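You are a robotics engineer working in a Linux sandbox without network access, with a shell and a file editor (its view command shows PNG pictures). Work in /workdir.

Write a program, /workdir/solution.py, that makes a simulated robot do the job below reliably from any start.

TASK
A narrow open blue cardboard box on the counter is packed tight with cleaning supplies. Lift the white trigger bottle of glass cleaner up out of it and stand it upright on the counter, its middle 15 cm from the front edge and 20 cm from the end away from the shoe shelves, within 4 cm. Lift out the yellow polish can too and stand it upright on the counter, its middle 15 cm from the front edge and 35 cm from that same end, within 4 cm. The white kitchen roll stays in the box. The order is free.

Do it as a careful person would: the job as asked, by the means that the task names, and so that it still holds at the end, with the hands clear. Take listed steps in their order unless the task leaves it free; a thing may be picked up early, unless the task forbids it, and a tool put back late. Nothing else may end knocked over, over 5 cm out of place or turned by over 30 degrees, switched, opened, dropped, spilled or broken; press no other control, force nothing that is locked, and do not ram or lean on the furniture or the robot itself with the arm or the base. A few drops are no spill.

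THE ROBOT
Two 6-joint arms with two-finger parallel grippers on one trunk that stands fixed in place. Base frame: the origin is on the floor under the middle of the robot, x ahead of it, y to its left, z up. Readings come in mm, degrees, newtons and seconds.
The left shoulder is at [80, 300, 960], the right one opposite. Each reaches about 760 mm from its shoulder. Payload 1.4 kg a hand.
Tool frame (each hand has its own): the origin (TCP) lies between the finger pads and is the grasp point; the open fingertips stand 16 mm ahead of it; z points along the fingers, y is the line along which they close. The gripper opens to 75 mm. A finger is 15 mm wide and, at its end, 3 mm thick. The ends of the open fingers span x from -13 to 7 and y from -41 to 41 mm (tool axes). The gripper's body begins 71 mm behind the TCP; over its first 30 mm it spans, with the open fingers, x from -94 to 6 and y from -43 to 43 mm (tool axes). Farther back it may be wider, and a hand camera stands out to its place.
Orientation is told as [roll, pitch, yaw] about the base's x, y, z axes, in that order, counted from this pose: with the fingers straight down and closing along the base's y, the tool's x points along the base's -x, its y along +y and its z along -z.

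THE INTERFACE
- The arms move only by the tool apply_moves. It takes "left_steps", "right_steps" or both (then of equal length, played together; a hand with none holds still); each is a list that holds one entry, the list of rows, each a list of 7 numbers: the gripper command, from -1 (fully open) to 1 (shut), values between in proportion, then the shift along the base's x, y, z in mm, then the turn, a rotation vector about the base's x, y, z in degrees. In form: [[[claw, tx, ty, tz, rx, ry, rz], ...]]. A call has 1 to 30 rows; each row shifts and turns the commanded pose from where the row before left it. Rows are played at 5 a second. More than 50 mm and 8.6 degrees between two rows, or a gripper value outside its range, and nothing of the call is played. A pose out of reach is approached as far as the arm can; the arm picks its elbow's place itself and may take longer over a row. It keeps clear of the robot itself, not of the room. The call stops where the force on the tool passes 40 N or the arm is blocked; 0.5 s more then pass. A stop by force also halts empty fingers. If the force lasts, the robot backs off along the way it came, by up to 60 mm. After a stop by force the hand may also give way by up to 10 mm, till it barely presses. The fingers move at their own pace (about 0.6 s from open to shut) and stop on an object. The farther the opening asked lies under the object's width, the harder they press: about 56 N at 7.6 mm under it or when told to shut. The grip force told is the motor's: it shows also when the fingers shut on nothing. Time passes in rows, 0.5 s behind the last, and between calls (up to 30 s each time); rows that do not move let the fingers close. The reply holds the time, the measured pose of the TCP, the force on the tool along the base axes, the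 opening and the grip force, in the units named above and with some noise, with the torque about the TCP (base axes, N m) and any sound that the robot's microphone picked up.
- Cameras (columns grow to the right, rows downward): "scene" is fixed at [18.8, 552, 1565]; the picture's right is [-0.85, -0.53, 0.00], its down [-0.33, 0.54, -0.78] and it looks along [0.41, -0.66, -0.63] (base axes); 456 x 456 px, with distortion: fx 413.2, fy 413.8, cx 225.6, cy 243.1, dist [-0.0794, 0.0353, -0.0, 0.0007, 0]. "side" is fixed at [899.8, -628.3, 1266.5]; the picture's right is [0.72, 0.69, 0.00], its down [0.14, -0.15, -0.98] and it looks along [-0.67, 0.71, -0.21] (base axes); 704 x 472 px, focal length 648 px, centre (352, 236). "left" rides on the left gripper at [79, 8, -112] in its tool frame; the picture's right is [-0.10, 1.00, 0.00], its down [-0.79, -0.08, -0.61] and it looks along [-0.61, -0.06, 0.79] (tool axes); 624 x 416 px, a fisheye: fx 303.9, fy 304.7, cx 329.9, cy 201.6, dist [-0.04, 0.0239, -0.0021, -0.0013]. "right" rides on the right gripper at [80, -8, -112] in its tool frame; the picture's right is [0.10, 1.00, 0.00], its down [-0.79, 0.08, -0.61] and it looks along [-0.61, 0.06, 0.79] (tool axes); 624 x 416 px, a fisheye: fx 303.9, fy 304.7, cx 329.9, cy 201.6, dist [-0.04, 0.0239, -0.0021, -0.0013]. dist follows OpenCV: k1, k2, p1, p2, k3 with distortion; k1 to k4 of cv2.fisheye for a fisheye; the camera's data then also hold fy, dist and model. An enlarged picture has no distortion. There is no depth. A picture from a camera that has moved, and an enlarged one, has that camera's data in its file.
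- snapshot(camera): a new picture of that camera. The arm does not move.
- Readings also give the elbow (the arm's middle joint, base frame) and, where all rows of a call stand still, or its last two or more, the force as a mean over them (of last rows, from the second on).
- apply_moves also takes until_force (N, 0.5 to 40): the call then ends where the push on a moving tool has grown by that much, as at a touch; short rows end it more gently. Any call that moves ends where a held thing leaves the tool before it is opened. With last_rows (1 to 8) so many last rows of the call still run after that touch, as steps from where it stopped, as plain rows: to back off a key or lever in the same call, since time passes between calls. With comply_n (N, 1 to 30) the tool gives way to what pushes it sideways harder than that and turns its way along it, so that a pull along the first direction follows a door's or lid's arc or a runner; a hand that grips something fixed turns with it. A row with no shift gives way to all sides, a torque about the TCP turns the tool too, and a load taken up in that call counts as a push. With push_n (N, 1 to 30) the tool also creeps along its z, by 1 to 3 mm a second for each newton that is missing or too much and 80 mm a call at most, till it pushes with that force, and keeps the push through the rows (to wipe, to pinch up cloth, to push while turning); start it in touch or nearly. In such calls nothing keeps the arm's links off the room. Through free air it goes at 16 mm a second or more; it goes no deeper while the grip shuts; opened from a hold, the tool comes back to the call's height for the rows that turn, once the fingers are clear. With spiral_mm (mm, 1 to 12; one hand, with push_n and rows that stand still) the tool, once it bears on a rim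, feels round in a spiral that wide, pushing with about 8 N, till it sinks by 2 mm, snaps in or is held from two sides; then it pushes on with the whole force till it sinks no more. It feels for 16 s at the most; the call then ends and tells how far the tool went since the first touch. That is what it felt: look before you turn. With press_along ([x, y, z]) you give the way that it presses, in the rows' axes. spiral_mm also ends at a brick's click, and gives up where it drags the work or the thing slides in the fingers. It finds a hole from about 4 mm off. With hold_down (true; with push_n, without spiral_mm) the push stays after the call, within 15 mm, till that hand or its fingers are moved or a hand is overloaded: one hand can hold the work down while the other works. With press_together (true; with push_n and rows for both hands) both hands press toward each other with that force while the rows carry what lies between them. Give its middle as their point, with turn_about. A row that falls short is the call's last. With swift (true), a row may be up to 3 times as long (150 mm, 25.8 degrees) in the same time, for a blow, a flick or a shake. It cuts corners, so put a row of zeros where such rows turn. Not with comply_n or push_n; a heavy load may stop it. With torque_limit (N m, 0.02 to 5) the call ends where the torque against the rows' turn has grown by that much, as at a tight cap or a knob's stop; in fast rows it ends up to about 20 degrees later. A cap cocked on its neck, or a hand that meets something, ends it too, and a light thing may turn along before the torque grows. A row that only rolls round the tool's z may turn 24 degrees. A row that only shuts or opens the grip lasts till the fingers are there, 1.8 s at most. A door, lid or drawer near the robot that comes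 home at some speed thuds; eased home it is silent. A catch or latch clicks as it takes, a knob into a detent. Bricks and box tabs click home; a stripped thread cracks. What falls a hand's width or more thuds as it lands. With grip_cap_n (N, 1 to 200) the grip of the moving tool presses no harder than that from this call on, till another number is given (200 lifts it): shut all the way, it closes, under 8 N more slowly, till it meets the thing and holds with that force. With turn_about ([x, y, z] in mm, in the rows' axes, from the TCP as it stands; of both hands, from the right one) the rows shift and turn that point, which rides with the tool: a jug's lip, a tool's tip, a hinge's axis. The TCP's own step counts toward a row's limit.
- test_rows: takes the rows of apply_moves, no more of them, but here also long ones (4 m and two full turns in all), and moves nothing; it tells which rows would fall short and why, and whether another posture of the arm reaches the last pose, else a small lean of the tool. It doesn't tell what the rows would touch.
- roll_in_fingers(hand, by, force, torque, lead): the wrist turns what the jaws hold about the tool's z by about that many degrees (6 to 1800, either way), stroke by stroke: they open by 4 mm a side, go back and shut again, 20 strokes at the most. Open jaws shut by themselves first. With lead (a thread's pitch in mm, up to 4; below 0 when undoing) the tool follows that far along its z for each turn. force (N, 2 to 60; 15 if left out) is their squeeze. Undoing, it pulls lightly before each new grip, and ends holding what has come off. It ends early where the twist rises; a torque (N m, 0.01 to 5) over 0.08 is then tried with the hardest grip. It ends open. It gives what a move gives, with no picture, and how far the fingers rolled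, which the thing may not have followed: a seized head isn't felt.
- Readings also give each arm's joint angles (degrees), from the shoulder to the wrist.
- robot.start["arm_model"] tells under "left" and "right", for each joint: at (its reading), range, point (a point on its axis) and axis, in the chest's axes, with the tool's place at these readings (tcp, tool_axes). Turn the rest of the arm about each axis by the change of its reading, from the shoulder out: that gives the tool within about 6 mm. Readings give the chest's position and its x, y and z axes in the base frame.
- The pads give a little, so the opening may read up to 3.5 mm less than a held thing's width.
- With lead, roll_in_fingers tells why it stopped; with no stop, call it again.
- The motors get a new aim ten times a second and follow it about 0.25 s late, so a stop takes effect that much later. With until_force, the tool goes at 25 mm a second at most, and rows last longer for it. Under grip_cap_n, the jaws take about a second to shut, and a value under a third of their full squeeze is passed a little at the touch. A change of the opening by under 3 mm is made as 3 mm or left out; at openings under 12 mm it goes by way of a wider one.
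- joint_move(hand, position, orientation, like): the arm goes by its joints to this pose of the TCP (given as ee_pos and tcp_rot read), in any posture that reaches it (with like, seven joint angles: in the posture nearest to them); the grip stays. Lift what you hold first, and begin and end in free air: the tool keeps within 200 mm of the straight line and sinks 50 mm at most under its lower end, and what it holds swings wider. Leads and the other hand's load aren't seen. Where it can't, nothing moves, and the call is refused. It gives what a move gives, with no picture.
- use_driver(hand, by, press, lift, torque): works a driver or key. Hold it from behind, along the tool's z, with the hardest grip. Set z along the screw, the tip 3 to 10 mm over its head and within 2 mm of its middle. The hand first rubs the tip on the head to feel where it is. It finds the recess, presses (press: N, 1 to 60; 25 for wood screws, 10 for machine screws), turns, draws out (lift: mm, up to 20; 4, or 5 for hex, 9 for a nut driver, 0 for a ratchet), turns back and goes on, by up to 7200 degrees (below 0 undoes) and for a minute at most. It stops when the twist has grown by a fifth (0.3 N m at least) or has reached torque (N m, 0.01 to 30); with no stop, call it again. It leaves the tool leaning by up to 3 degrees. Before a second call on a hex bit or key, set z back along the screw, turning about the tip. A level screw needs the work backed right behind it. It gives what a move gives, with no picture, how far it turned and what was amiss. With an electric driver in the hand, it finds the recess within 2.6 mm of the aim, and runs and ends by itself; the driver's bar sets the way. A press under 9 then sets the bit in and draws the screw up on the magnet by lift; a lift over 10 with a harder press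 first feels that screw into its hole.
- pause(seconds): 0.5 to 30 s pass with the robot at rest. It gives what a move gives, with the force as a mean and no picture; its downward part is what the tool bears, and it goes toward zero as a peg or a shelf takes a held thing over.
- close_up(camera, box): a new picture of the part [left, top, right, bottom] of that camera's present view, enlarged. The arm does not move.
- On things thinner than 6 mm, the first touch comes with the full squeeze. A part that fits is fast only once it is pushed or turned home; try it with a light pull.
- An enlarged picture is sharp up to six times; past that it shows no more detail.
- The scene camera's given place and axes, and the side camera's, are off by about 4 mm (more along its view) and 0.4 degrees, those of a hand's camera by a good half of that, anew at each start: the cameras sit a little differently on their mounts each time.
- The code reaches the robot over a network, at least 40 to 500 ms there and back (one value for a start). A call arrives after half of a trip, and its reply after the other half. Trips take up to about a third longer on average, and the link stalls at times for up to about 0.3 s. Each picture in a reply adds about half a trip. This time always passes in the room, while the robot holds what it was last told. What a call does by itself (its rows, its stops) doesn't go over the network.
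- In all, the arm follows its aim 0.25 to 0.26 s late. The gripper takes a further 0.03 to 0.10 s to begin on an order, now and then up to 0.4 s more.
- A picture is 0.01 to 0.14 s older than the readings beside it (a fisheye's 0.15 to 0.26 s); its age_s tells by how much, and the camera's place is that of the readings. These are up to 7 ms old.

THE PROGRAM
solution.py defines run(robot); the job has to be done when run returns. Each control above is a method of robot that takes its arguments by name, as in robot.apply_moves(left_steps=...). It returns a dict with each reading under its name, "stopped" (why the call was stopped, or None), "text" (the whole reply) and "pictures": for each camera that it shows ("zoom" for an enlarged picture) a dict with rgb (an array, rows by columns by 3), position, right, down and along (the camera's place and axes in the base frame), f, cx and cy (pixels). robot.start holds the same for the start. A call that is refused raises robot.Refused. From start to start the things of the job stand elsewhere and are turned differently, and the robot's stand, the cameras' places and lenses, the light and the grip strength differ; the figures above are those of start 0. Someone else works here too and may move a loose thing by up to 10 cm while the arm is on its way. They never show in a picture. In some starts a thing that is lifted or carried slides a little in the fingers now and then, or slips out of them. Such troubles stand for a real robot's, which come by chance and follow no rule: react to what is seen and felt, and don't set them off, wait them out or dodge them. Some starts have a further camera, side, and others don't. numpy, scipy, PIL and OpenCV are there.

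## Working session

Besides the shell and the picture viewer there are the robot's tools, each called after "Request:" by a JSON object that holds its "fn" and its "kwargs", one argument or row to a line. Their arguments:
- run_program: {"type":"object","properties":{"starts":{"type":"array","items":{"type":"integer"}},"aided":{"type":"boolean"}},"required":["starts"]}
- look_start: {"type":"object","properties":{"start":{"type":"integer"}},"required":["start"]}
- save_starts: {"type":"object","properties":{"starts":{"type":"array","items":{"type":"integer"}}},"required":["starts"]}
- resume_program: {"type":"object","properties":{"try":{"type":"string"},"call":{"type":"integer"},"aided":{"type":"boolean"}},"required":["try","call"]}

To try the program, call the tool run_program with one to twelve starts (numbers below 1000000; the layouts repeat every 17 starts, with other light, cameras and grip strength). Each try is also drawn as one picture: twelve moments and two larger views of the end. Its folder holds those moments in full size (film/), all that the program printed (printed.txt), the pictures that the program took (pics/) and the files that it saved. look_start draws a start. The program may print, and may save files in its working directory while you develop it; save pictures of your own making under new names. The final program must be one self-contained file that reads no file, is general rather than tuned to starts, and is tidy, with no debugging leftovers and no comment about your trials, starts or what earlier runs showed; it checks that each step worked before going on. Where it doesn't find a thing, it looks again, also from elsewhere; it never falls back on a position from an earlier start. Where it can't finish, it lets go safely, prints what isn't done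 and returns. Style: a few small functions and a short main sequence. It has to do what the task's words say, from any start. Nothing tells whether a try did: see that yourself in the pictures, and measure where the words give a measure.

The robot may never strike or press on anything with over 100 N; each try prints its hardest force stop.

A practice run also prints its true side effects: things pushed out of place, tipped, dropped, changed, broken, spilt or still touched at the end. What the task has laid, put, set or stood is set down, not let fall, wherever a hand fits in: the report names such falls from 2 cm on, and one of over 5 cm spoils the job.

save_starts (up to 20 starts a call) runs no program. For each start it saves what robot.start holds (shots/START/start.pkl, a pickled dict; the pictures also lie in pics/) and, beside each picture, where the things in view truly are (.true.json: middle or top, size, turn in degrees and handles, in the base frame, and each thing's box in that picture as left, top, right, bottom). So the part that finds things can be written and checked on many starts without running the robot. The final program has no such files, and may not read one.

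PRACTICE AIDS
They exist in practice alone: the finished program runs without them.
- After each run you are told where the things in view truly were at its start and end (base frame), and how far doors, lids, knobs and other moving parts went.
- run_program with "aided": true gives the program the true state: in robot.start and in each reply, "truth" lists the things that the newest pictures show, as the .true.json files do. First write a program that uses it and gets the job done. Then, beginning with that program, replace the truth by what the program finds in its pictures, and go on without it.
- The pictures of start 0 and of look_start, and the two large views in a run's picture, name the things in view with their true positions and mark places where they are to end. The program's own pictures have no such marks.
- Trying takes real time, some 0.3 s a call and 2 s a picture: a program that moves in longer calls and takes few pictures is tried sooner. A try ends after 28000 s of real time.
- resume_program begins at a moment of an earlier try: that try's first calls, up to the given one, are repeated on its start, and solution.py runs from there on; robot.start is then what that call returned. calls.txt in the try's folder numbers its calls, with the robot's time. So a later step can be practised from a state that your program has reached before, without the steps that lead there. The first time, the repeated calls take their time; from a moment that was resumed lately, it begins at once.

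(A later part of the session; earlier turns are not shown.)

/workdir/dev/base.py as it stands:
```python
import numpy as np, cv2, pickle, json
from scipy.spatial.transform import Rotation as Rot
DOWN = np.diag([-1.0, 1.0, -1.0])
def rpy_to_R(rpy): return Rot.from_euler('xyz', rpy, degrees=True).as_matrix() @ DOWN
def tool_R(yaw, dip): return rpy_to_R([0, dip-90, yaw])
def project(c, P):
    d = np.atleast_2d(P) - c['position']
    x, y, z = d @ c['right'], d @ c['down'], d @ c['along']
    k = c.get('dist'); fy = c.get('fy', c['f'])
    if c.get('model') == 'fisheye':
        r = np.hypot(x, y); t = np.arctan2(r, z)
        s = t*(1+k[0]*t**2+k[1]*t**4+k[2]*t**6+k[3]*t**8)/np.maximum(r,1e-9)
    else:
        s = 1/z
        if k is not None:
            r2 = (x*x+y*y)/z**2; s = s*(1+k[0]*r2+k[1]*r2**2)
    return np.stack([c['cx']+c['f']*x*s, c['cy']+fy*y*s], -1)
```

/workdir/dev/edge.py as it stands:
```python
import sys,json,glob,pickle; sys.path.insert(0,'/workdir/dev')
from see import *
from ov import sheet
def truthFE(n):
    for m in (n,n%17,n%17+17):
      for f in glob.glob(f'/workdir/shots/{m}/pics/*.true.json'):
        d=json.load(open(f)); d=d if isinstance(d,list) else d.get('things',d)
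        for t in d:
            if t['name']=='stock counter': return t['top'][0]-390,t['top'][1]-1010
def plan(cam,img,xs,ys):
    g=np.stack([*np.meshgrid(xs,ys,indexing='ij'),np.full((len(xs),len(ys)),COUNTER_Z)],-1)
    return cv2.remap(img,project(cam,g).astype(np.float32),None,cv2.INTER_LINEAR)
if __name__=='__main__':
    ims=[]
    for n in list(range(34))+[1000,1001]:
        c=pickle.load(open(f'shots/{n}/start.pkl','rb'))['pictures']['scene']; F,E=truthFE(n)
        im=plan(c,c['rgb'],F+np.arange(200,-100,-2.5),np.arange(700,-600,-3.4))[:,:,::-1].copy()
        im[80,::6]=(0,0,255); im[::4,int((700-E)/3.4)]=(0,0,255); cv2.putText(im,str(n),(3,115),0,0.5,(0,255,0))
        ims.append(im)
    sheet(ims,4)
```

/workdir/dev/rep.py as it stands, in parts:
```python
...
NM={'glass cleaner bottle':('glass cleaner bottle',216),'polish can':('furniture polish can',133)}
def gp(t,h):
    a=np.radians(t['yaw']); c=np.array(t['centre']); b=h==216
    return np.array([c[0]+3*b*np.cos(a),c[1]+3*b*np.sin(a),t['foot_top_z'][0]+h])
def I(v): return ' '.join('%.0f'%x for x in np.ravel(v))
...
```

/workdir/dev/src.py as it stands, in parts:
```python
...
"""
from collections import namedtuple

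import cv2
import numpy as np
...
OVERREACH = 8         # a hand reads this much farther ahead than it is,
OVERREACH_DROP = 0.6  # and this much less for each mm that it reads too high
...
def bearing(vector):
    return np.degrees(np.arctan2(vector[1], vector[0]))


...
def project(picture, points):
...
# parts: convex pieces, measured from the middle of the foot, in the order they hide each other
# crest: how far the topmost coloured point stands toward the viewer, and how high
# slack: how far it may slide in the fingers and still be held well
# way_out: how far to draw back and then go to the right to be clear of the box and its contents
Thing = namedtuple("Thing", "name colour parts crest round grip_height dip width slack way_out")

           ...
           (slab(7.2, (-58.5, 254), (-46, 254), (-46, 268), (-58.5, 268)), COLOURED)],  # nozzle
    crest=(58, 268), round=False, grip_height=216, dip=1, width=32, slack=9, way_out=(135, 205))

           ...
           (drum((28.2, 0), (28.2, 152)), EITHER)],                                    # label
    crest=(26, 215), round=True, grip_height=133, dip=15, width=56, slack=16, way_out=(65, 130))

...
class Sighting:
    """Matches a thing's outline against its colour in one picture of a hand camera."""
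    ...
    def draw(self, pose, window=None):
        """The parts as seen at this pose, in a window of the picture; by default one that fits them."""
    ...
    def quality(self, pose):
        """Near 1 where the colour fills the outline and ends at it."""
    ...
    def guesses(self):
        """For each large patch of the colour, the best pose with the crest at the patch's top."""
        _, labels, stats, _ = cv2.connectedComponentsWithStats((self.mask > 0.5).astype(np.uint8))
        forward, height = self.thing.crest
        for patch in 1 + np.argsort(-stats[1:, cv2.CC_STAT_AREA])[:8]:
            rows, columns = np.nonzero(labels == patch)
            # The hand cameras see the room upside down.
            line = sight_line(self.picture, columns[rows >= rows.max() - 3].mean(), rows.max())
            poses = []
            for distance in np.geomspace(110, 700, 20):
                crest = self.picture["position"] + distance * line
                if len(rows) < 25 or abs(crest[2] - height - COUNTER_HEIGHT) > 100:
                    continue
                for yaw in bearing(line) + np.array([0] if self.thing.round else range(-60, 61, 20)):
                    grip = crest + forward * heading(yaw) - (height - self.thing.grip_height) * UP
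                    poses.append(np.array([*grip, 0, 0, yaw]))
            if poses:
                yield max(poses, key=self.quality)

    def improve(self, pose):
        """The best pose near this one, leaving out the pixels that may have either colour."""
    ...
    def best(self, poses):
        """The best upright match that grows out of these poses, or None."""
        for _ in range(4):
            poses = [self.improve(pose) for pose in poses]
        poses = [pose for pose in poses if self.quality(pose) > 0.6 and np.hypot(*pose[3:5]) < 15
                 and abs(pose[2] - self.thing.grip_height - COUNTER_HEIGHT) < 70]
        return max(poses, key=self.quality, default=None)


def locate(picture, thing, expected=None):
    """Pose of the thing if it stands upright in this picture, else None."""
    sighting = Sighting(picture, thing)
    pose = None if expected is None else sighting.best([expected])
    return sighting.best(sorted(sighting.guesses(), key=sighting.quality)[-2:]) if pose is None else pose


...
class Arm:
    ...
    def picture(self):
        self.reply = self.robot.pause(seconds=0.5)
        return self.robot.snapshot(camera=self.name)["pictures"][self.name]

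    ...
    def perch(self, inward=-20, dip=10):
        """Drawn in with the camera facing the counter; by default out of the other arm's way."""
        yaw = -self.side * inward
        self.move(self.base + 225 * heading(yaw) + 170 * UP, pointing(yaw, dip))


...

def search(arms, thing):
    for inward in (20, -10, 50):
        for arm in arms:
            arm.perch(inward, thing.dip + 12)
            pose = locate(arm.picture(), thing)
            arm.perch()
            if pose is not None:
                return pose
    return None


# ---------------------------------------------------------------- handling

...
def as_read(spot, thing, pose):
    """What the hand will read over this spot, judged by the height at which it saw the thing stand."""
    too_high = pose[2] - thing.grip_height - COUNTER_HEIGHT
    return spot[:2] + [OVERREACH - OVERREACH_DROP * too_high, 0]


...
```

View /workdir/runs/026_start50010/film.png

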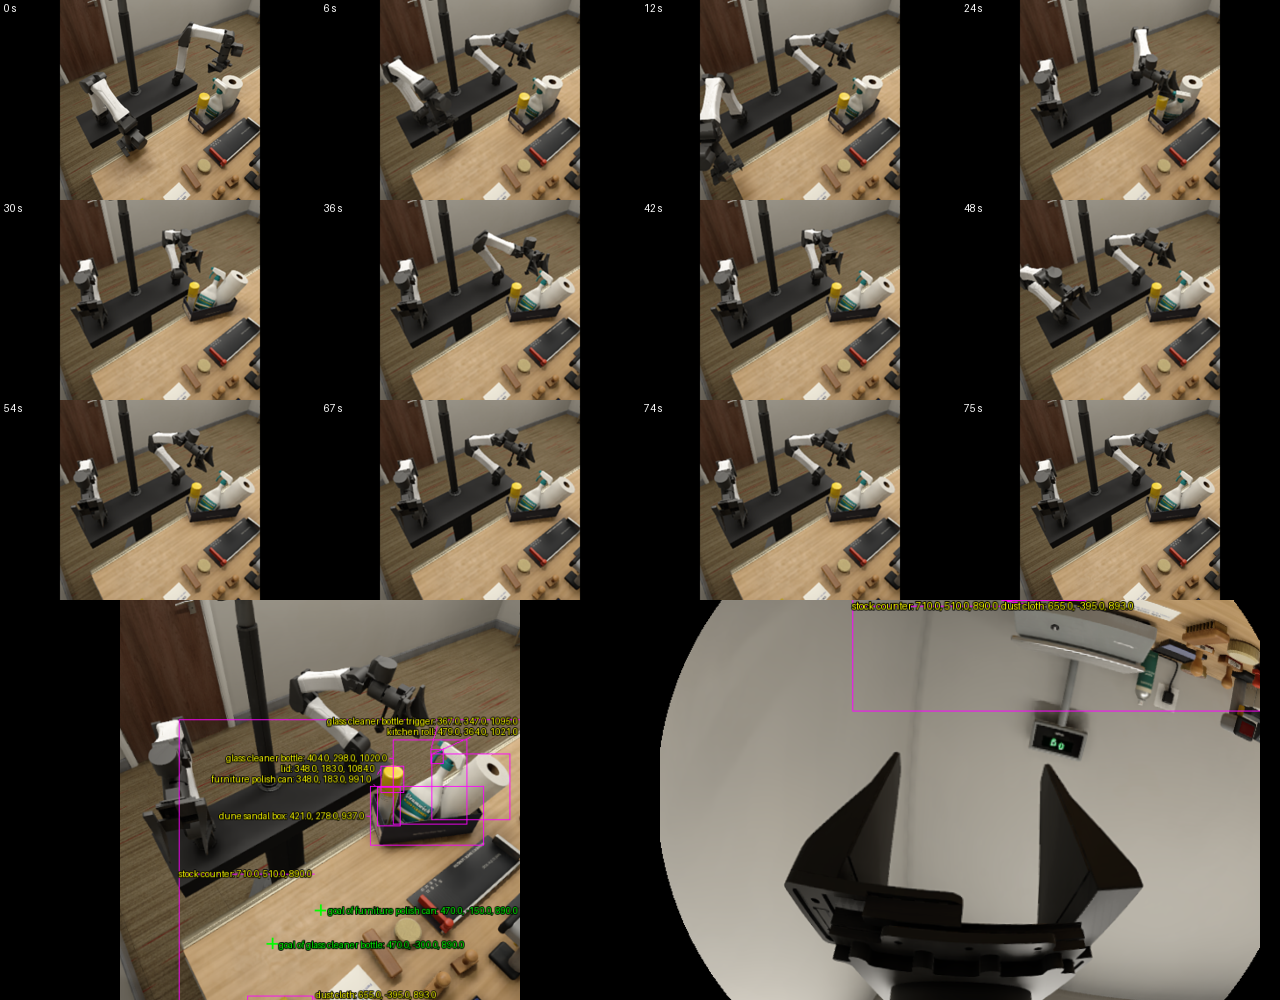

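```bash
cd /workdir && cat runs/026_start50010/calls.txt | tr '\n' ';'; ls runs/026_start50010/pics | tr '\n' ' '; python - <<'E'
import json,glob,numpy as np,sys
from PIL import Image
sys.path.insert(0,'dev')
import src
np.set_printoptions(suppress=True,precision=0)
for f in sorted(glob.glob('runs/026_start50010/pics/*.json')):
    if 'true' in f or 'scene' in f or 'side' in f: continue
    d=json.load(open(f)); 
    p={k:(np.array(v) if isinstance(v,list) else v) for k,v in d.items()}
    p['rgb']=np.array(Image.open(f[:-4]+'png').convert('RGB'))
    try: o=src.locate(p,src.BOTTLE)
    except Exception as e: o=repr(e)+str(list(d))
    print(f.split('/')[-1],p.get('position'),np.round(np.array(p['along'])*100),o)
E
```

```text
1 1.9 s apply_moves;2 3.7 s apply_moves;3 6.3 s apply_moves;4 8.1 s apply_moves;5 9.2 s pause;6 9.2 s snapshot;7 11.7 s apply_moves;8 12.7 s pause;9 12.8 s snapshot;10 15.4 s apply_moves;11 17.6 s apply_moves;12 18.6 s pause;13 18.7 s snapshot;14 21.1 s apply_moves;15 23.7 s apply_moves;16 24.8 s pause;17 24.8 s snapshot;18 27.9 s apply_moves;19 30.1 s apply_moves;20 31.2 s pause;21 31.2 s snapshot;22 33.9 s apply_moves;23 35.8 s apply_moves;24 36.9 s pause;25 37.0 s snapshot;26 39.5 s apply_moves;27 41.7 s apply_moves;28 42.8 s pause;29 42.9 s snapshot;30 45.4 s apply_moves;31 47.6 s apply_moves;32 48.6 s pause;33 48.7 s snapshot;34 51.4 s apply_moves;35 52.5 s apply_moves;36 53.6 s pause;37 53.7 s snapshot;38 55.2 s apply_moves;39 56.4 s apply_moves;40 57.5 s pause;41 57.5 s snapshot;42 59.1 s apply_moves;43 62.2 s apply_moves;44 63.3 s pause;45 63.4 s snapshot;46 66.6 s apply_moves;47 69.8 s apply_moves;48 70.8 s pause;49 70.9 s snapshot;50 74.5 s apply_moves;000_left.json 000_left.png 000_right.json 000_right.png 000_scene.json 000_scene.png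 000_side.json 000_side.png 007_right.json 007_right.png 011_right.json 011_right.png 016_left.json 016_left.png 021_left.json 021_left.png 026_left.json 026_left.png 031_left.json 031_left.png 036_left.json 036_left.png 041_right.json 041_right.png 046_left.json 046_left.png 050_right.json 050_right.png 055_left.json 055_left.png 060_right.json 060_right.png 000_left.json [ 158.  469. 1146.] [ 62.  -6. -79.] None
000_right.json [ 220. -253.  995.] [ 62.   6. -78.] None
007_right.json [ 157. -338. 1145.] [ 88.   6. -47.] None
011_right.json [ 269. -486. 1038.] [ 95.   6. -30.] None
016_left.json [ 153.  275. 1074.] [ 84. -36.  41.] [ 587.  244. 1132.  -12.   -3.   17.]
021_left.json [ 345.  163. 1050.] [76. 29. 59.] None
026_left.json [ 148.  277. 1079.] [ 84. -34.  43.] [ 478.  361. 1094.   -6.    1.  -13.]
031_left.json [ 235.  421. 1017.] [ 78. -18.  60.] None
036_left.json [ 152.  273. 1077.] [ 84. -36.  41.] None
041_right.json [ 152. -274. 1073.] [84. 35. 41.] None
046_left.json [ 158.  325. 1074.] [90. 10. 41.] None
050_right.json [ 157. -325. 1075.] [ 90. -11.  42.] None
055_left.json [ 129.  231. 1078.] [ 54. -73.  42.] None
060_right.json [ 128. -233. 1076.] [54. 73. 42.] None
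```

```bash
cd /workdir && cat > dev/fit1.py <<'E'
import json,glob,numpy as np,sys,cv2
from PIL import Image
sys.path.insert(0,'/workdir/dev')
import src
np.set_printoptions(suppress=True,precision=1)
def load(f):
    d=json.load(open(f)); p={k:(np.array(v) if isinstance(v,list) else v) for k,v in d.items()}
    p['rgb']=np.array(Image.open(f[:-4]+'png').convert('RGB')); return p
def overlay(S,pose,col,im):
    c,w=S.draw(pose,np.s_[0:S.hit.shape[0],0:S.hit.shape[1]])
    cs,_=cv2.findContours(np.uint8(c==2),cv2.RETR_LIST,cv2.CHAIN_APPROX_NONE); cv2.drawContours(im,cs,-1,col,1)
if __name__=='__main__':
    p=load(sys.argv[1]); th=src.BOTTLE if sys.argv[2]=='b' else src.CAN; S=src.Sighting(p,th)
    im=cv2.resize(p['rgb'],None,fx=3,fy=3,interpolation=cv2.INTER_CUBIC); mk=cv2.cvtColor(np.uint8(S.hit*255),cv2.COLOR_GRAY2RGB)
    for g in S.guesses():
        q=S.quality(g); b=g
        for _ in range(4): b=S.improve(b)
        print(g,round(q,2),'->',b,round(S.quality(b),2))
    o=src.locate(p,th); print('locate',o)
    if o is not None:
        for i in (im,mk): overlay(S,o,(255,0,0),i)
    if len(sys.argv)>3:
        t=np.array([*map(float,sys.argv[3:6]),0,0,0]); b=S.best([t]); print('from truth',b,b is not None and S.quality(b))
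        if b is not None:
            for i in (im,mk): overlay(S,b,(0,255,0),i)
    c=src.project(p,(o if o is not None else t)[:3])*3; x0,y0=int(max(c[0]-300,0)),int(max(c[1]-350,0))
    Image.fromarray(np.hstack([i[y0:y0+650,x0:x0+600][::-1,::-1] for i in (im,mk)])).save('/workdir/my/fit1.png')
E
python dev/fit1.py runs/026_start50010/pics/016_left.json b 450 252 1110
```

```text
[ 583.2  252.9 1127.     0.     0.    14.4] 0.53 -> [ 586.8  243.9 1132.2  -12.4   -3.2   16.7] 0.67
locate [ 586.8  243.9 1132.2  -12.4   -3.2   16.7]
from truth [ 462.5  248.8 1117.    -1.3   -0.8   -0.6] 0.757369636822362
```

View /workdir/my/fit1.png

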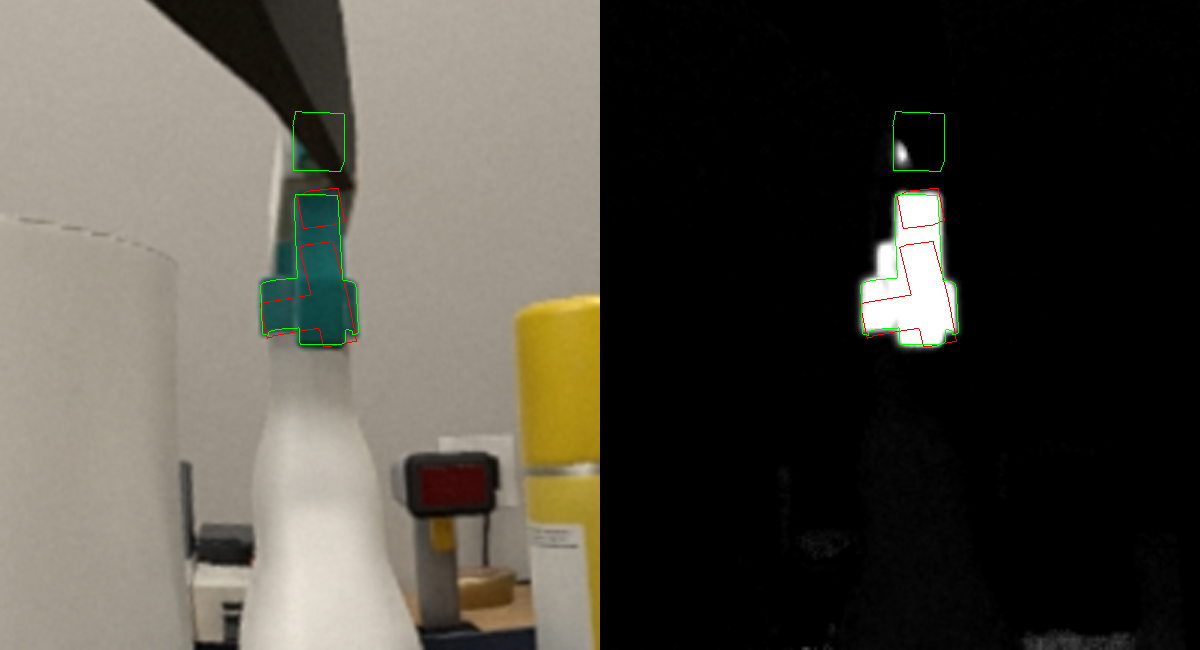

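```bash
cd /workdir && python - <<'E'
s=open('dev/src.py').read()
def rep(a,b):
    global s
    assert s.count(a)==1,a
    s=s.replace(a,b)
rep('''# crest: how far the topmost coloured point stands toward the viewer, and how high
''','''# crests: coloured points that may show topmost: how far toward the viewer, and how high
# to_middle: how far the grip point stands behind the middle of the thing as it hangs
''')
rep('parts crest round grip_height','parts crests to_middle round grip_height')
rep('''    crest=(58, 268), round=False, grip_height=216, dip=1, width=32, slack=9, way_out=(135, 205))''',
'''    crests=[(58, 268), (44, 247)], to_middle=7, round=False,
    grip_height=216, dip=1, width=32, slack=9, way_out=(135, 205))''')
rep('''    crest=(26, 215), round=True, grip_height=133, dip=15, width=56, slack=16, way_out=(65, 130))''',
'''    crests=[(26, 215)], to_middle=0, round=True,
    grip_height=133, dip=15, width=56, slack=16, way_out=(65, 130))''')
rep('''        """For each large patch of the colour, the best pose with the crest at the patch's top."""''',
'''        """For each large patch of the colour, the best poses with a crest at the patch's top."""''')
rep('''        forward, height = self.thing.crest
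        for patch in 1 + np.argsort(-stats[1:, cv2.CC_STAT_AREA])[:8]:
''','''        patches = 1 + np.argsort(-stats[1:, cv2.CC_STAT_AREA])[:8]
        for patch, (forward, height) in product(patches, self.thing.crests):
''')
rep('from collections import namedtuple\n','from collections import namedtuple\nfrom itertools import product\n')
rep('key=sighting.quality)[-2:])','key=sighting.quality)[-3:])')
rep('''[OVERREACH - OVERREACH_DROP * too_high, 0]''','''[thing.to_middle + OVERREACH - OVERREACH_DROP * too_high, 0]''')
rep('''            pose = locate(arm.picture(), thing)
            arm.perch()
''','''            pose = locate(arm.picture(), thing)
            if pose is not None:
                # Once more with the thing straight ahead, where no finger hides a part of it.
                arm.perch(np.clip(-arm.side * bearing(pose[:3] - arm.base), -30, 50), thing.dip + 16)
                pose = locate(arm.picture(), thing)
            arm.perch()
''')
open('dev/src.py','w').write(s)
E
python dev/fit1.py runs/026_start50010/pics/016_left.json b 450 252 1110
cat > dev/srch.py <<'E'
"""re-fit all search pictures of aided runs"""
import sys,glob,pickle,numpy as np,time
sys.path.insert(0,'/workdir/dev')
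from rep import *
import src
from multiprocessing import Pool
def one(d):
    out=[]; L=pickle.load(open(d+'/log.pkl','rb')); TR={}
    for i,(tag,h,r,kw) in enumerate(L):
        for x in r.get('truth') or []: TR[x['name']]=x
        if tag.startswith('snap search') and L[i+1][0]=='fn locate':
            k=L[i+1][2]['args'][0]; nm,hh=NM[k]; th=src.BOTTLE if hh==216 else src.CAN; p=r['pictures'][h]
            t=time.process_time(); o=src.locate(p,th); t=time.process_time()-t
            out.append(f"{d[5:]}:{i} {h[0]} {k[:3]} "+('None' if o is None else f"err {I(o[:3]-gp(TR[nm],hh))} a {I(o[3:])} q{src.Sighting(p,th).quality(o):.2f}")+f' {t:.1f}s')
    return out
if __name__=='__main__':
    ds=sum([sorted(glob.glob(f'runs/{p}_start*')) for p in sys.argv[1:]],[])
    with Pool(4) as P: R=sum(P.map(one,ds),[])
    for k in ('gla','pol'): print('\n'.join(r for r in R if k in r))
E
OMP_NUM_THREADS=1 python dev/srch.py 022 023 025
```

```text
[ 583.2  252.9 1127.     0.     0.    14.4] 0.53 -> [ 586.8  243.9 1132.2  -12.4   -3.2   16.7] 0.67
[ 450.2  246.  1114.     0.     0.    -5.6] 0.66 -> [ 462.7  248.9 1117.1   -0.8   -1.    -0.5] 0.76
locate [ 462.7  248.9 1117.1   -0.8   -1.    -0.5]
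from truth [ 462.5  248.8 1117.    -1.3   -0.8   -0.6] 0.757369636822362
022_start10:13 l gla err 18 -11 -13 a 0 4 -1 q0.82 0.7s
022_start10:322 r gla err 12 13 41 a -4 -3 2 q0.72 0.9s
022_start11:13 l gla err 5 -6 1 a 3 0 -2 q0.84 0.6s
022_start11:356 r gla err 22 3 -9 a 0 2 0 q0.76 0.6s
022_start3:13 l gla err 7 -8 9 a 1 2 -3 q0.85 0.7s
022_start3:323 r gla err 5 -4 1 a 3 0 -0 q0.85 0.6s
022_start4:13 l gla err 20 -10 26 a 3 -3 -1 q0.63 0.6s
022_start4:405 r gla err 23 2 27 a 5 -4 -1 q0.66 0.7s
022_start5:13 l gla err 14 -11 -12 a -1 2 -1 q0.84 0.6s
022_start5:254 r gla err 13 7 -6 a -3 1 0 q0.81 0.6s
022_start8:13 l gla err 24 13 0 a 3 1 2 q0.83 0.6s
022_start8:146 l gla err 46 -2 -10 a 5 3 5 q0.76 0.8s
022_start8:286 r gla err 15 8 -55 a -3 6 -2 q0.85 0.5s
023_start13:13 l gla err 20 -2 12 a 0 -0 -1 q0.74 0.6s
023_start13:260 r gla err -5 -2 11 a 3 -1 -0 q0.83 0.7s
023_start14:13 l gla err 12 1 5 a -2 1 1 q0.85 0.6s
023_start14:140 l gla err 25 -15 17 a -1 2 4 q0.76 0.8s
023_start14:276 r gla err 20 5 -35 a -4 4 1 q0.85 0.5s
023_start15:13 l gla err -0 -6 7 a -2 1 -2 q0.85 0.7s
023_start15:243 r gla err 6 2 14 a 1 1 3 q0.85 0.6s
023_start16:13 l gla err 7 -18 32 a 2 -3 -3 q0.72 0.7s
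023_start16:256 r gla err 9 3 11 a -1 -0 -0 q0.77 0.6s
023_start6:13 l gla err 24 -0 -33 a 7 4 -1 q0.86 0.6s
023_start6:269 r gla err 16 2 -31 a -2 4 -0 q0.85 0.5s
023_start8:13 l gla err 24 12 1 a 3 1 2 q0.83 0.6s
023_start8:150 l gla err 36 2 -10 a 3 2 4 q0.76 0.7s
023_start8:188 l gla err 35 1 -10 a 3 2 4 q0.77 0.7s
023_start8:332 r gla err 20 9 -58 a -3 7 1 q0.83 0.5s
023_start9:13 l gla err -7 -13 39 a 5 -5 -2 q0.86 0.6s
023_start9:47 l gla err -7 -13 39 a 6 -5 -3 q0.86 0.6s
023_start9:284 r gla err 6 16 11 a -0 1 3 q0.83 0.6s
025_start105:13 l gla err 2 -7 12 a 1 1 -3 q0.84 0.6s
025_start105:303 r gla err 5 -2 3 a 3 0 4 q0.82 0.6s
025_start106:13 l gla err 11 -9 22 a 4 -3 -1 q0.67 0.6s
025_start106:48 l gla err 8 -11 21 a 4 -2 -1 q0.74 0.6s
025_start106:285 r gla None 0.7s
025_start106:289 l gla err 4 -37 3 a -1 -1 11 q0.72 0.8s
025_start112:13 l gla err 17 -6 -8 a 0 3 -2 q0.83 0.6s
025_start112:148 l gla err 16 -15 -1 a -0 2 -2 q0.76 0.7s
025_start112:385 r gla err 17 9 38 a -4 -2 5 q0.77 0.7s
025_start113:13 l gla err 15 -5 3 a 4 1 -2 q0.83 0.7s
025_start113:340 r gla err 23 3 -9 a 1 3 1 q0.73 0.7s
022_start10:167 l pol err -7 -5 -12 a -2 7 -24 q0.88 0.4s
022_start11:174 l pol err -6 -2 -4 a 1 6 -25 q0.88 0.3s
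022_start11:206 l pol err -8 -1 -4 a 1 6 -27 q0.89 0.2s
022_start11:309 l pol err -8 -2 -8 a 1 7 -39 q0.88 0.3s
022_start3:170 l pol err -6 1 9 a -1 6 -36 q0.89 0.3s
022_start3:274 l pol err -3 -4 13 a -1 5 -46 q0.88 0.3s
022_start4:165 l pol err -7 -8 14 a 2 7 -21 q0.87 0.4s
022_start4:195 l pol err -7 -7 14 a 2 6 -22 q0.88 0.3s
022_start4:225 l pol err -6 -6 14 a 2 7 -24 q0.88 0.4s
022_start4:255 l pol err -8 -7 14 a 2 6 -24 q0.89 0.4s
022_start4:362 l pol err -10 -7 6 a 3 6 -54 q0.88 0.3s
022_start5:171 l pol err 7 -16 -14 a -1 -1 -12 q0.85 0.3s
022_start8:209 l pol err 9 15 -7 a 3 7 -17 q0.89 0.2s
023_start13:178 l pol err -3 3 5 a 0 8 -23 q0.87 0.3s
023_start14:202 l pol err -5 4 5 a -2 6 -19 q0.89 0.3s
023_start15:165 l pol err -10 -1 11 a -3 6 -37 q0.90 0.4s
023_start16:176 l pol err -7 -18 24 a 1 4 -21 q0.89 0.3s
023_start6:184 l pol err -13 9 -45 a 5 14 -16 q0.88 0.2s
023_start8:253 l pol err 38 8 -3 a 4 0 -17 q0.85 0.3s
023_start9:204 l pol err -10 -6 29 a 5 4 -35 q0.90 0.1s
025_start105:177 l pol err -8 -2 12 a -1 6 -36 q0.89 0.2s
025_start106:205 l pol err -5 -6 13 a 2 6 -21 q0.88 0.3s
025_start112:219 l pol err -8 1 -7 a -2 6 -24 q0.88 0.3s
025_start112:331 l pol err -3 -0 -3 a -2 6 -38 q0.88 0.3s
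025_start113:179 l pol err -4 -1 -2 a 1 6 -26 q0.88 0.3s
025_start113:213 l pol err -5 -1 -3 a 2 6 -27 q0.88 0.3s
```

```bash
cd /workdir && python - <<'E'
s=open('dev/src.py').read()
def rep(a,b):
    global s
    assert s.count(a)==1,a
    s=s.replace(a,b)
a=s.index('def search('); b=s.index('# ---------------------------------------------------------------- handling')
s=s[:a]+'''def survey(arm, thing, inward):
    arm.perch(inward, thing.dip + 12)
    return locate(arm.picture(), thing)


def search(arms, thing):
    """Look round with both hands. Gives the thing's pose or None."""
    for inward, arm in product((20, -10, 50), arms):
        pose = survey(arm, thing, inward)
        if pose is not None:
            # Once more with the thing straight ahead, where no finger hides a part of it.
            pose = survey(arm, thing, np.clip(-arm.side * bearing(pose[:3] - arm.base), -30, 50))
        arm.perch()
        if pose is not None:
            return pose
    return None


'''+s[b:]
rep('np.hypot(*pose[3:5]) < 15','np.hypot(*pose[3:5]) < 18')
open('dev/src.py','w').write(s)
E
sed -i "s/tag.startswith('snap search')/'search' in tag and tag.startswith('snap')/" dev/srch.py
cat dev/src.py dev/wrap.py > solution.py; python -c "import solution"
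```

```text
(no output)
```

Request:
{"fn": "run_program", "kwargs": {
  "starts": [50010,734223,6],
  "aided": true
}}

```text
start 50010: the program ran to its end; ended at 249 s after 269 calls; force stops 0; side effects: none; picture: runs/027_start50010/film.png
truly, at the start (base frame, mm): glass cleaner bottle middle [447.0, 252.0, 1029.0], turned 0.0 degrees; stock counter top [710.0, 510.0, 890.0], turned -90.0 degrees; furniture polish can middle [428.0, 160.0, 991.0], turned -59.0 degrees; kitchen roll middle [450.0, 351.0, 1009.0], turned -90.0 degrees; glass cleaner bottle trigger middle [411.0, 252.0, 1119.0], turned to -0.0 degrees (shut 0.0, open 20.0); top care unit drawer middle [551.0, -170.0, 761.0], slid to 0.0 (shut 0.0, open 465.0); dune sandal box middle [450.0, 267.0, 937.0], turned 0.0 degrees; lid middle [428.0, 160.0, 1084.0], turned -59.0 degrees; new hold card middle [675.0, -210.0, 890.0], turned -86.0 degrees; crepe suede brush middle [650.0, -105.0, 905.0], turned -6.0 degrees; dust cloth middle [655.0, -395.0, 893.0], its own corners [[589.0, -341.0, 891.0], [588.0, -346.0, 893.0], [591.0, -346.0, 894.0], [595.0, -341.0, 896.0]], 27% lying open; second care unit drawer middle [551.0, -170.0, 610.0], slid to 0.0 (shut 0.0, open 465.0); foam applicator middle [650.0, -15.0, 903.0]
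truly, at the end (base frame, mm): glass cleaner bottle middle [473.0, -297.0, 1025.0], turned 1.0 degrees; stock counter top [710.0, 510.0, 890.0], turned -90.0 degrees; furniture polish can middle [471.0, -160.0, 987.0], turned -79.0 degrees; kitchen roll middle [451.0, 350.0, 1009.0], turned -89.0 degrees; glass cleaner bottle trigger middle [436.0, -298.0, 1115.0], turned to -0.0 degrees (shut 0.0, open 20.0); lid middle [471.0, -160.0, 1080.0], turned -79.0 degrees; dune sandal box middle [450.0, 267.0, 937.0], turned 0.0 degrees; dust cloth middle [655.0, -395.0, 893.0], its own corners [[589.0, -341.0, 891.0], [588.0, -346.0, 893.0], [591.0, -346.0, 894.0], [595.0, -341.0, 896.0]], 27% lying open
truly, parts that move: glass cleaner bottle trigger turns from 0 (shut) to 20 (open) degrees: -0 at the start, -0 to -0 on the way, -0 at the end; top care unit drawer slides from 0 (shut) to 465 (open) mm: 0 at the start, 0 to 0 on the way, 0 at the end; second care unit drawer slides from 0 (shut) to 465 (open) mm: 0 at the start, 0 to 0 on the way, 0 at the end; parcel scale tare button slides from 0 (shut) to 2 (open) mm: -0 at the start, -0 to -0 on the way, -0 at the end; gauge slider slides from 0 (shut) to 100 (open) mm: -0 at the start, -0 to -0 on the way, -0 at the end; printer power switch turns from -12 (shut) to 12 (open) degrees: 12 at the start, 12 to 12 on the way, 12 at the end; scanner trigger slides from 0 (shut) to 5 (open) mm: -0 at the start, -0 to -0 on the way, -0 at the end; print key slides from 0 (shut) to 3 (open) mm: -0 at the start, -0 to -0 on the way, -0 at the end

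start 734223: the program ran to its end; ended at 394 s after 390 calls; force stops 0; side effects: none; picture: runs/027_start734223/film.png
truly, at the start (base frame, mm): glass cleaner bottle middle [597.0, 182.0, 1029.0], turned 0.0 degrees; stock counter top [860.0, 560.0, 890.0], turned -90.0 degrees; furniture polish can middle [571.0, 98.0, 991.0], turned -50.0 degrees; kitchen roll middle [596.0, 286.0, 1009.0], turned 6.0 degrees; dune sandal box middle [598.0, 199.0, 937.0], turned 0.0 degrees; glass cleaner bottle trigger middle [561.0, 182.0, 1119.0], turned to -0.0 degrees (shut 0.0, open 20.0); top care unit drawer middle [701.0, -120.0, 761.0], slid to 0.0 (shut 0.0, open 465.0); lid middle [571.0, 98.0, 1084.0], turned -50.0 degrees; dust cloth middle [805.0, -345.0, 893.0], its own corners [[739.0, -291.0, 891.0], [738.0, -296.0, 893.0], [741.0, -296.0, 894.0], [745.0, -291.0, 896.0]], 27% lying open; second care unit drawer middle [701.0, -120.0, 610.0], slid to 0.0 (shut 0.0, open 465.0); new hold card middle [825.0, -160.0, 890.0], turned -86.0 degrees
truly, at the end (base frame, mm): glass cleaner bottle middle [613.0, -256.0, 1025.0], turned 0.0 degrees; furniture polish can middle [625.0, -110.0, 987.0], turned -46.0 degrees; kitchen roll middle [601.0, 284.0, 1009.0], turned 12.0 degrees; glass cleaner bottle trigger middle [576.0, -256.0, 1115.0], turned to -0.0 degrees (shut 0.0, open 20.0); lid middle [625.0, -110.0, 1080.0], turned -46.0 degrees; dune sandal box middle [598.0, 200.0, 937.0], turned 0.0 degrees
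truly, parts that move: glass cleaner bottle trigger turns from 0 (shut) to 20 (open) degrees: -0 at the start, -0 to -0 on the way, -0 at the end; top care unit drawer slides from 0 (shut) to 465 (open) mm: 0 at the start, 0 to 0 on the way, 0 at the end; second care unit drawer slides from 0 (shut) to 465 (open) mm: 0 at the start, 0 to 0 on the way, 0 at the end; parcel scale tare button slides from 0 (shut) to 2 (open) mm: -0 at the start, -0 to -0 on the way, -0 at the end; gauge slider slides from 0 (shut) to 100 (open) mm: -0 at the start, -0 to -0 on the way, -0 at the end; scanner trigger slides from 0 (shut) to 5 (open) mm: -0 at the start, -0 to -0 on the way, -0 at the end; printer power switch turns from -12 (shut) to 12 (open) degrees: 12 at the start, 12 to 12 on the way, 12 at the end
STOP 51.7 lift<transfer stopped (left hand): the held thing left the tool; the commanded pose

start 6: the program ran to its end; ended at 300 s after 316 calls; force stops 0; side effects: none; picture: runs/027_start6/film.png
truly, at the start (base frame, mm): glass cleaner bottle middle [498.0, 264.0, 1029.0], turned 0.0 degrees; stock counter top [760.0, 510.0, 890.0], turned -90.0 degrees; furniture polish can middle [526.0, 171.0, 991.0], turned 157.0 degrees; kitchen roll middle [500.0, 363.0, 1009.0], turned -90.0 degrees; dune sandal box middle [500.0, 279.0, 937.0], turned 0.0 degrees; glass cleaner bottle trigger middle [461.0, 264.0, 1119.0], turned to -0.0 degrees (shut 0.0, open 20.0); lid middle [526.0, 171.0, 1084.0], turned 157.0 degrees; top care unit drawer middle [601.0, -170.0, 761.0], slid to 0.0 (shut 0.0, open 465.0); shoe gauge middle [695.0, 230.0, 910.0], turned -90.0 degrees; dust cloth middle [705.0, -395.0, 893.0], its own corners [[639.0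, -341.0, 891.0], [638.0, -346.0, 893.0], [641.0, -346.0, 894.0], [645.0, -341.0, 896.0]], 27% lying open; right stock cupboard door middle [409.0, 328.0, 479.0], turned to 0.0 degrees (shut 0.0, open 108.0); second care unit drawer middle [601.0, -170.0, 610.0], slid to 0.0 (shut 0.0, open 465.0); new hold card middle [725.0, -210.0, 890.0], turned -86.0 degrees; crepe suede brush middle [700.0, -105.0, 905.0], turned -6.0 degrees
truly, at the end (base frame, mm): glass cleaner bottle middle [521.0, -291.0, 1025.0], turned 0.0 degrees; stock counter top [760.0, 510.0, 890.0], turned -90.0 degrees; furniture polish can middle [520.0, -145.0, 987.0], turned 148.0 degrees; kitchen roll middle [504.0, 362.0, 1009.0], turned -86.0 degrees; glass cleaner bottle trigger middle [484.0, -291.0, 1115.0], turned to -0.0 degrees (shut 0.0, open 20.0); lid middle [520.0, -145.0, 1080.0], turned 148.0 degrees; dune sandal box middle [502.0, 279.0, 937.0], turned 1.0 degrees
truly, parts that move: glass cleaner bottle trigger turns from 0 (shut) to 20 (open) degrees: -0 at the start, -0 to -0 on the way, -0 at the end; top care unit drawer slides from 0 (shut) to 465 (open) mm: 0 at the start, 0 to 0 on the way, 0 at the end; right stock cupboard door turns from 0 (shut) to 108 (open) degrees: 0 at the start, 0 to 0 on the way, 0 at the end; second care unit drawer slides from 0 (shut) to 465 (open) mm: 0 at the start, 0 to 0 on the way, 0 at the end; parcel scale tare button slides from 0 (shut) to 2 (open) mm: -0 at the start, -0 to -0 on the way, -0 at the end; gauge slider slides from 0 (shut) to 100 (open) mm: -0 at the start, -0 to -0 on the way, -0 at the end; print key slides from 0 (shut) to 3 (open) mm: -0 at the start, -0 to -0 on the way, -0 at the end; printer power switch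 turns from -12 (shut) to 12 (open) degrees: 12 at the start, 12 to 12 on the way, 12 at the end
```

```bash
cd /workdir && python dev/summ.py 027; OMP_NUM_THREADS=1 python dev/srch.py 027; python dev/rep.py 027_start6 | grep -E "transfer|choose| l  | r  " | cut -c1-110; python dev/rep.py 027_start734223 | grep -E "transfer|choose| l  | r  "| cut -c1-110
```

```text
027_start6 corner 2 16 none 0| gla 1 9 (seen 22 -5 z-21 r-0) pol 0 5 (seen 21 -9 z-19 r8) | box 2 0 roll 4 | lg+ rg+ lp- lp+
027_start50010 corner -0 -10 none 0| gla 3 3 (seen 3 7 z23 r2) pol 1 -10 (seen 2 -4 z12 r-1) | box 0 0 roll 1 | lg+ rg+ lp+
027_start734223 corner -4 -10 none 0| gla -7 -6 (seen -4 4 z26 r-4) pol 5 -10 (seen 4 8 z23 r-4) | box 0 1 roll 6 | lg- lg+ rg+ lp- lp+ rp+
027_start50010:13 l gla err 10 -3 6 a -0 -1 -1 q0.79 0.5s
027_start50010:16 l gla err 8 0 4 a 2 0 -0 q0.87 0.5s
027_start50010:267 r gla err -1 -6 13 a 3 -1 0 q0.84 0.6s
027_start50010:270 r gla err 0 -10 20 a 2 -3 -0 q0.85 0.6s
027_start6:13 l gla err 22 -0 -33 a 8 3 -1 q0.86 0.5s
027_start6:16 l gla err 17 2 -50 a 7 6 -1 q0.85 0.5s
027_start6:316 r gla err 17 2 -32 a -1 4 1 q0.85 0.5s
027_start6:319 r gla err 15 1 -36 a -0 4 0 q0.82 0.5s
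027_start734223:13 l gla err 12 -8 -8 a 1 3 -3 q0.83 0.6s
027_start734223:16 l gla err 13 -7 -5 a 0 2 -2 q0.83 0.6s
027_start734223:53 l gla err 11 -7 -7 a 0 2 -2 q0.82 0.6s
027_start734223:56 l gla err 13 -7 -6 a 1 3 -2 q0.83 0.6s
027_start734223:394 r gla err 21 12 45 a -4 -2 2 q0.74 0.6s
027_start734223:397 r gla err 26 7 35 a -5 0 1 q0.71 0.7s
027_start50010:181 l pol err -9 3 2 a 0 9 -25 q0.87 0.4s
027_start50010:184 l pol err -8 2 2 a 0 9 -24 q0.87 0.3s
027_start6:186 l pol err -17 12 -44 a 6 13 -16 q0.87 0.3s
027_start6:189 l pol err 1 8 -51 a 6 3 -17 q0.85 0.3s
027_start6:228 l pol err 8 5 -47 a 7 0 -16 q0.83 0.3s
027_start6:231 l pol err -18 13 -50 a 6 14 -17 q0.88 0.3s
027_start734223:222 l pol err -7 -1 -6 a -2 7 -24 q0.88 0.3s
027_start734223:225 l pol err -8 0 -6 a -2 7 -23 q0.89 0.3s
027_start734223:263 l pol err -6 -0 -6 a -2 6 -24 q0.89 0.3s
027_start734223:266 l pol err -9 -0 -5 a -2 7 -23 q0.89 0.3s
  choose left 512 -60 0
  choose left 512 -60 0
  transfer True slides 0 0 0 0 1 1 1 0 1 1 0 0 0 0 0 0 0 1 0
 116 t100 l  gla 537 -72 1086 a 9 2 0 err 27 2 -20
  choose right 522 -284 890 0
  choose right 522 -284 890 0
  transfer True slides 0 0 0 0 0 0 0
 183 t161 r  gla 544 -289 1085 a -0 2 0 err 20 2 -21
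  choose left 522 -134 890 -10
  choose left 522 -134 890 -10
  transfer False slides 20
  choose left 522 -134 890 -10
  choose left 522 -134 890 -10
  transfer True slides 0 0 0 0 0 0 1 1 0 0 0 0 0 0 1
 313 t280 l  fur 543 -143 1004 a 8 2 -14 err 23 2 -19
  choose right 522 -284 890 0
  choose left 571 -30 0
  choose left 571 -22 0
  transfer False slides -5
  choose left 571 -23 0
  choose left 571 -14 0
  transfer True slides 0 0 0 0 1 1 0 0 0 0 0 0 -2 -2 -2 -1
 148 t142 l  gla 556 -18 1109 a -2 -1 2 err 7 -2 3
  choose right 616 -260 890 0
  choose right 616 -260 890 0
  transfer True slides 1 0 0 0 0 0 0 0 0
 219 t208 r  gla 612 -256 1132 a -4 -3 -0 err -4 0 26
  choose left 571 -32 0
  choose left 571 -31 0
  transfer False slides 0 27
  choose left 571 -27 0
  choose left 571 -26 0
  transfer True slides 0 0 0 0 -1 -1 0 0 0 0 0 3 3
 342 t325 l  fur 577 -30 1026 a -2 -1 -4 err 5 -2 3
  choose right 616 -110 890 0
  choose right 616 -110 890 0
  transfer True slides 0 0 0 -1
 391 t373 r  fur 620 -102 1046 a -4 -3 4 err -5 8 23
  choose right 616 -260 890 0
```

```bash
cd /workdir && cp dev/src.py solution.py && cp solution.py dev/final_v2.py && python -c "import solution" && md5sum solution.py && (python -m pyflakes solution.py 2>/dev/null; awk 'length>120' solution.py | wc -l; grep -nE "truth|pickle|open\(|print\(" solution.py)
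```

```text
ddfa76af7115df524aad73dfe8bc53cd  solution.py
0
609:        print("Not done: the counter's edges weren't found, so nothing was moved.")
614:        print("Not done: the bottle doesn't stand in its place, and the can is still in the box.")
616:        print("Not done: the can doesn't stand in its place.")
618:        print("Not done: the bottle no longer stands in its place.")
```

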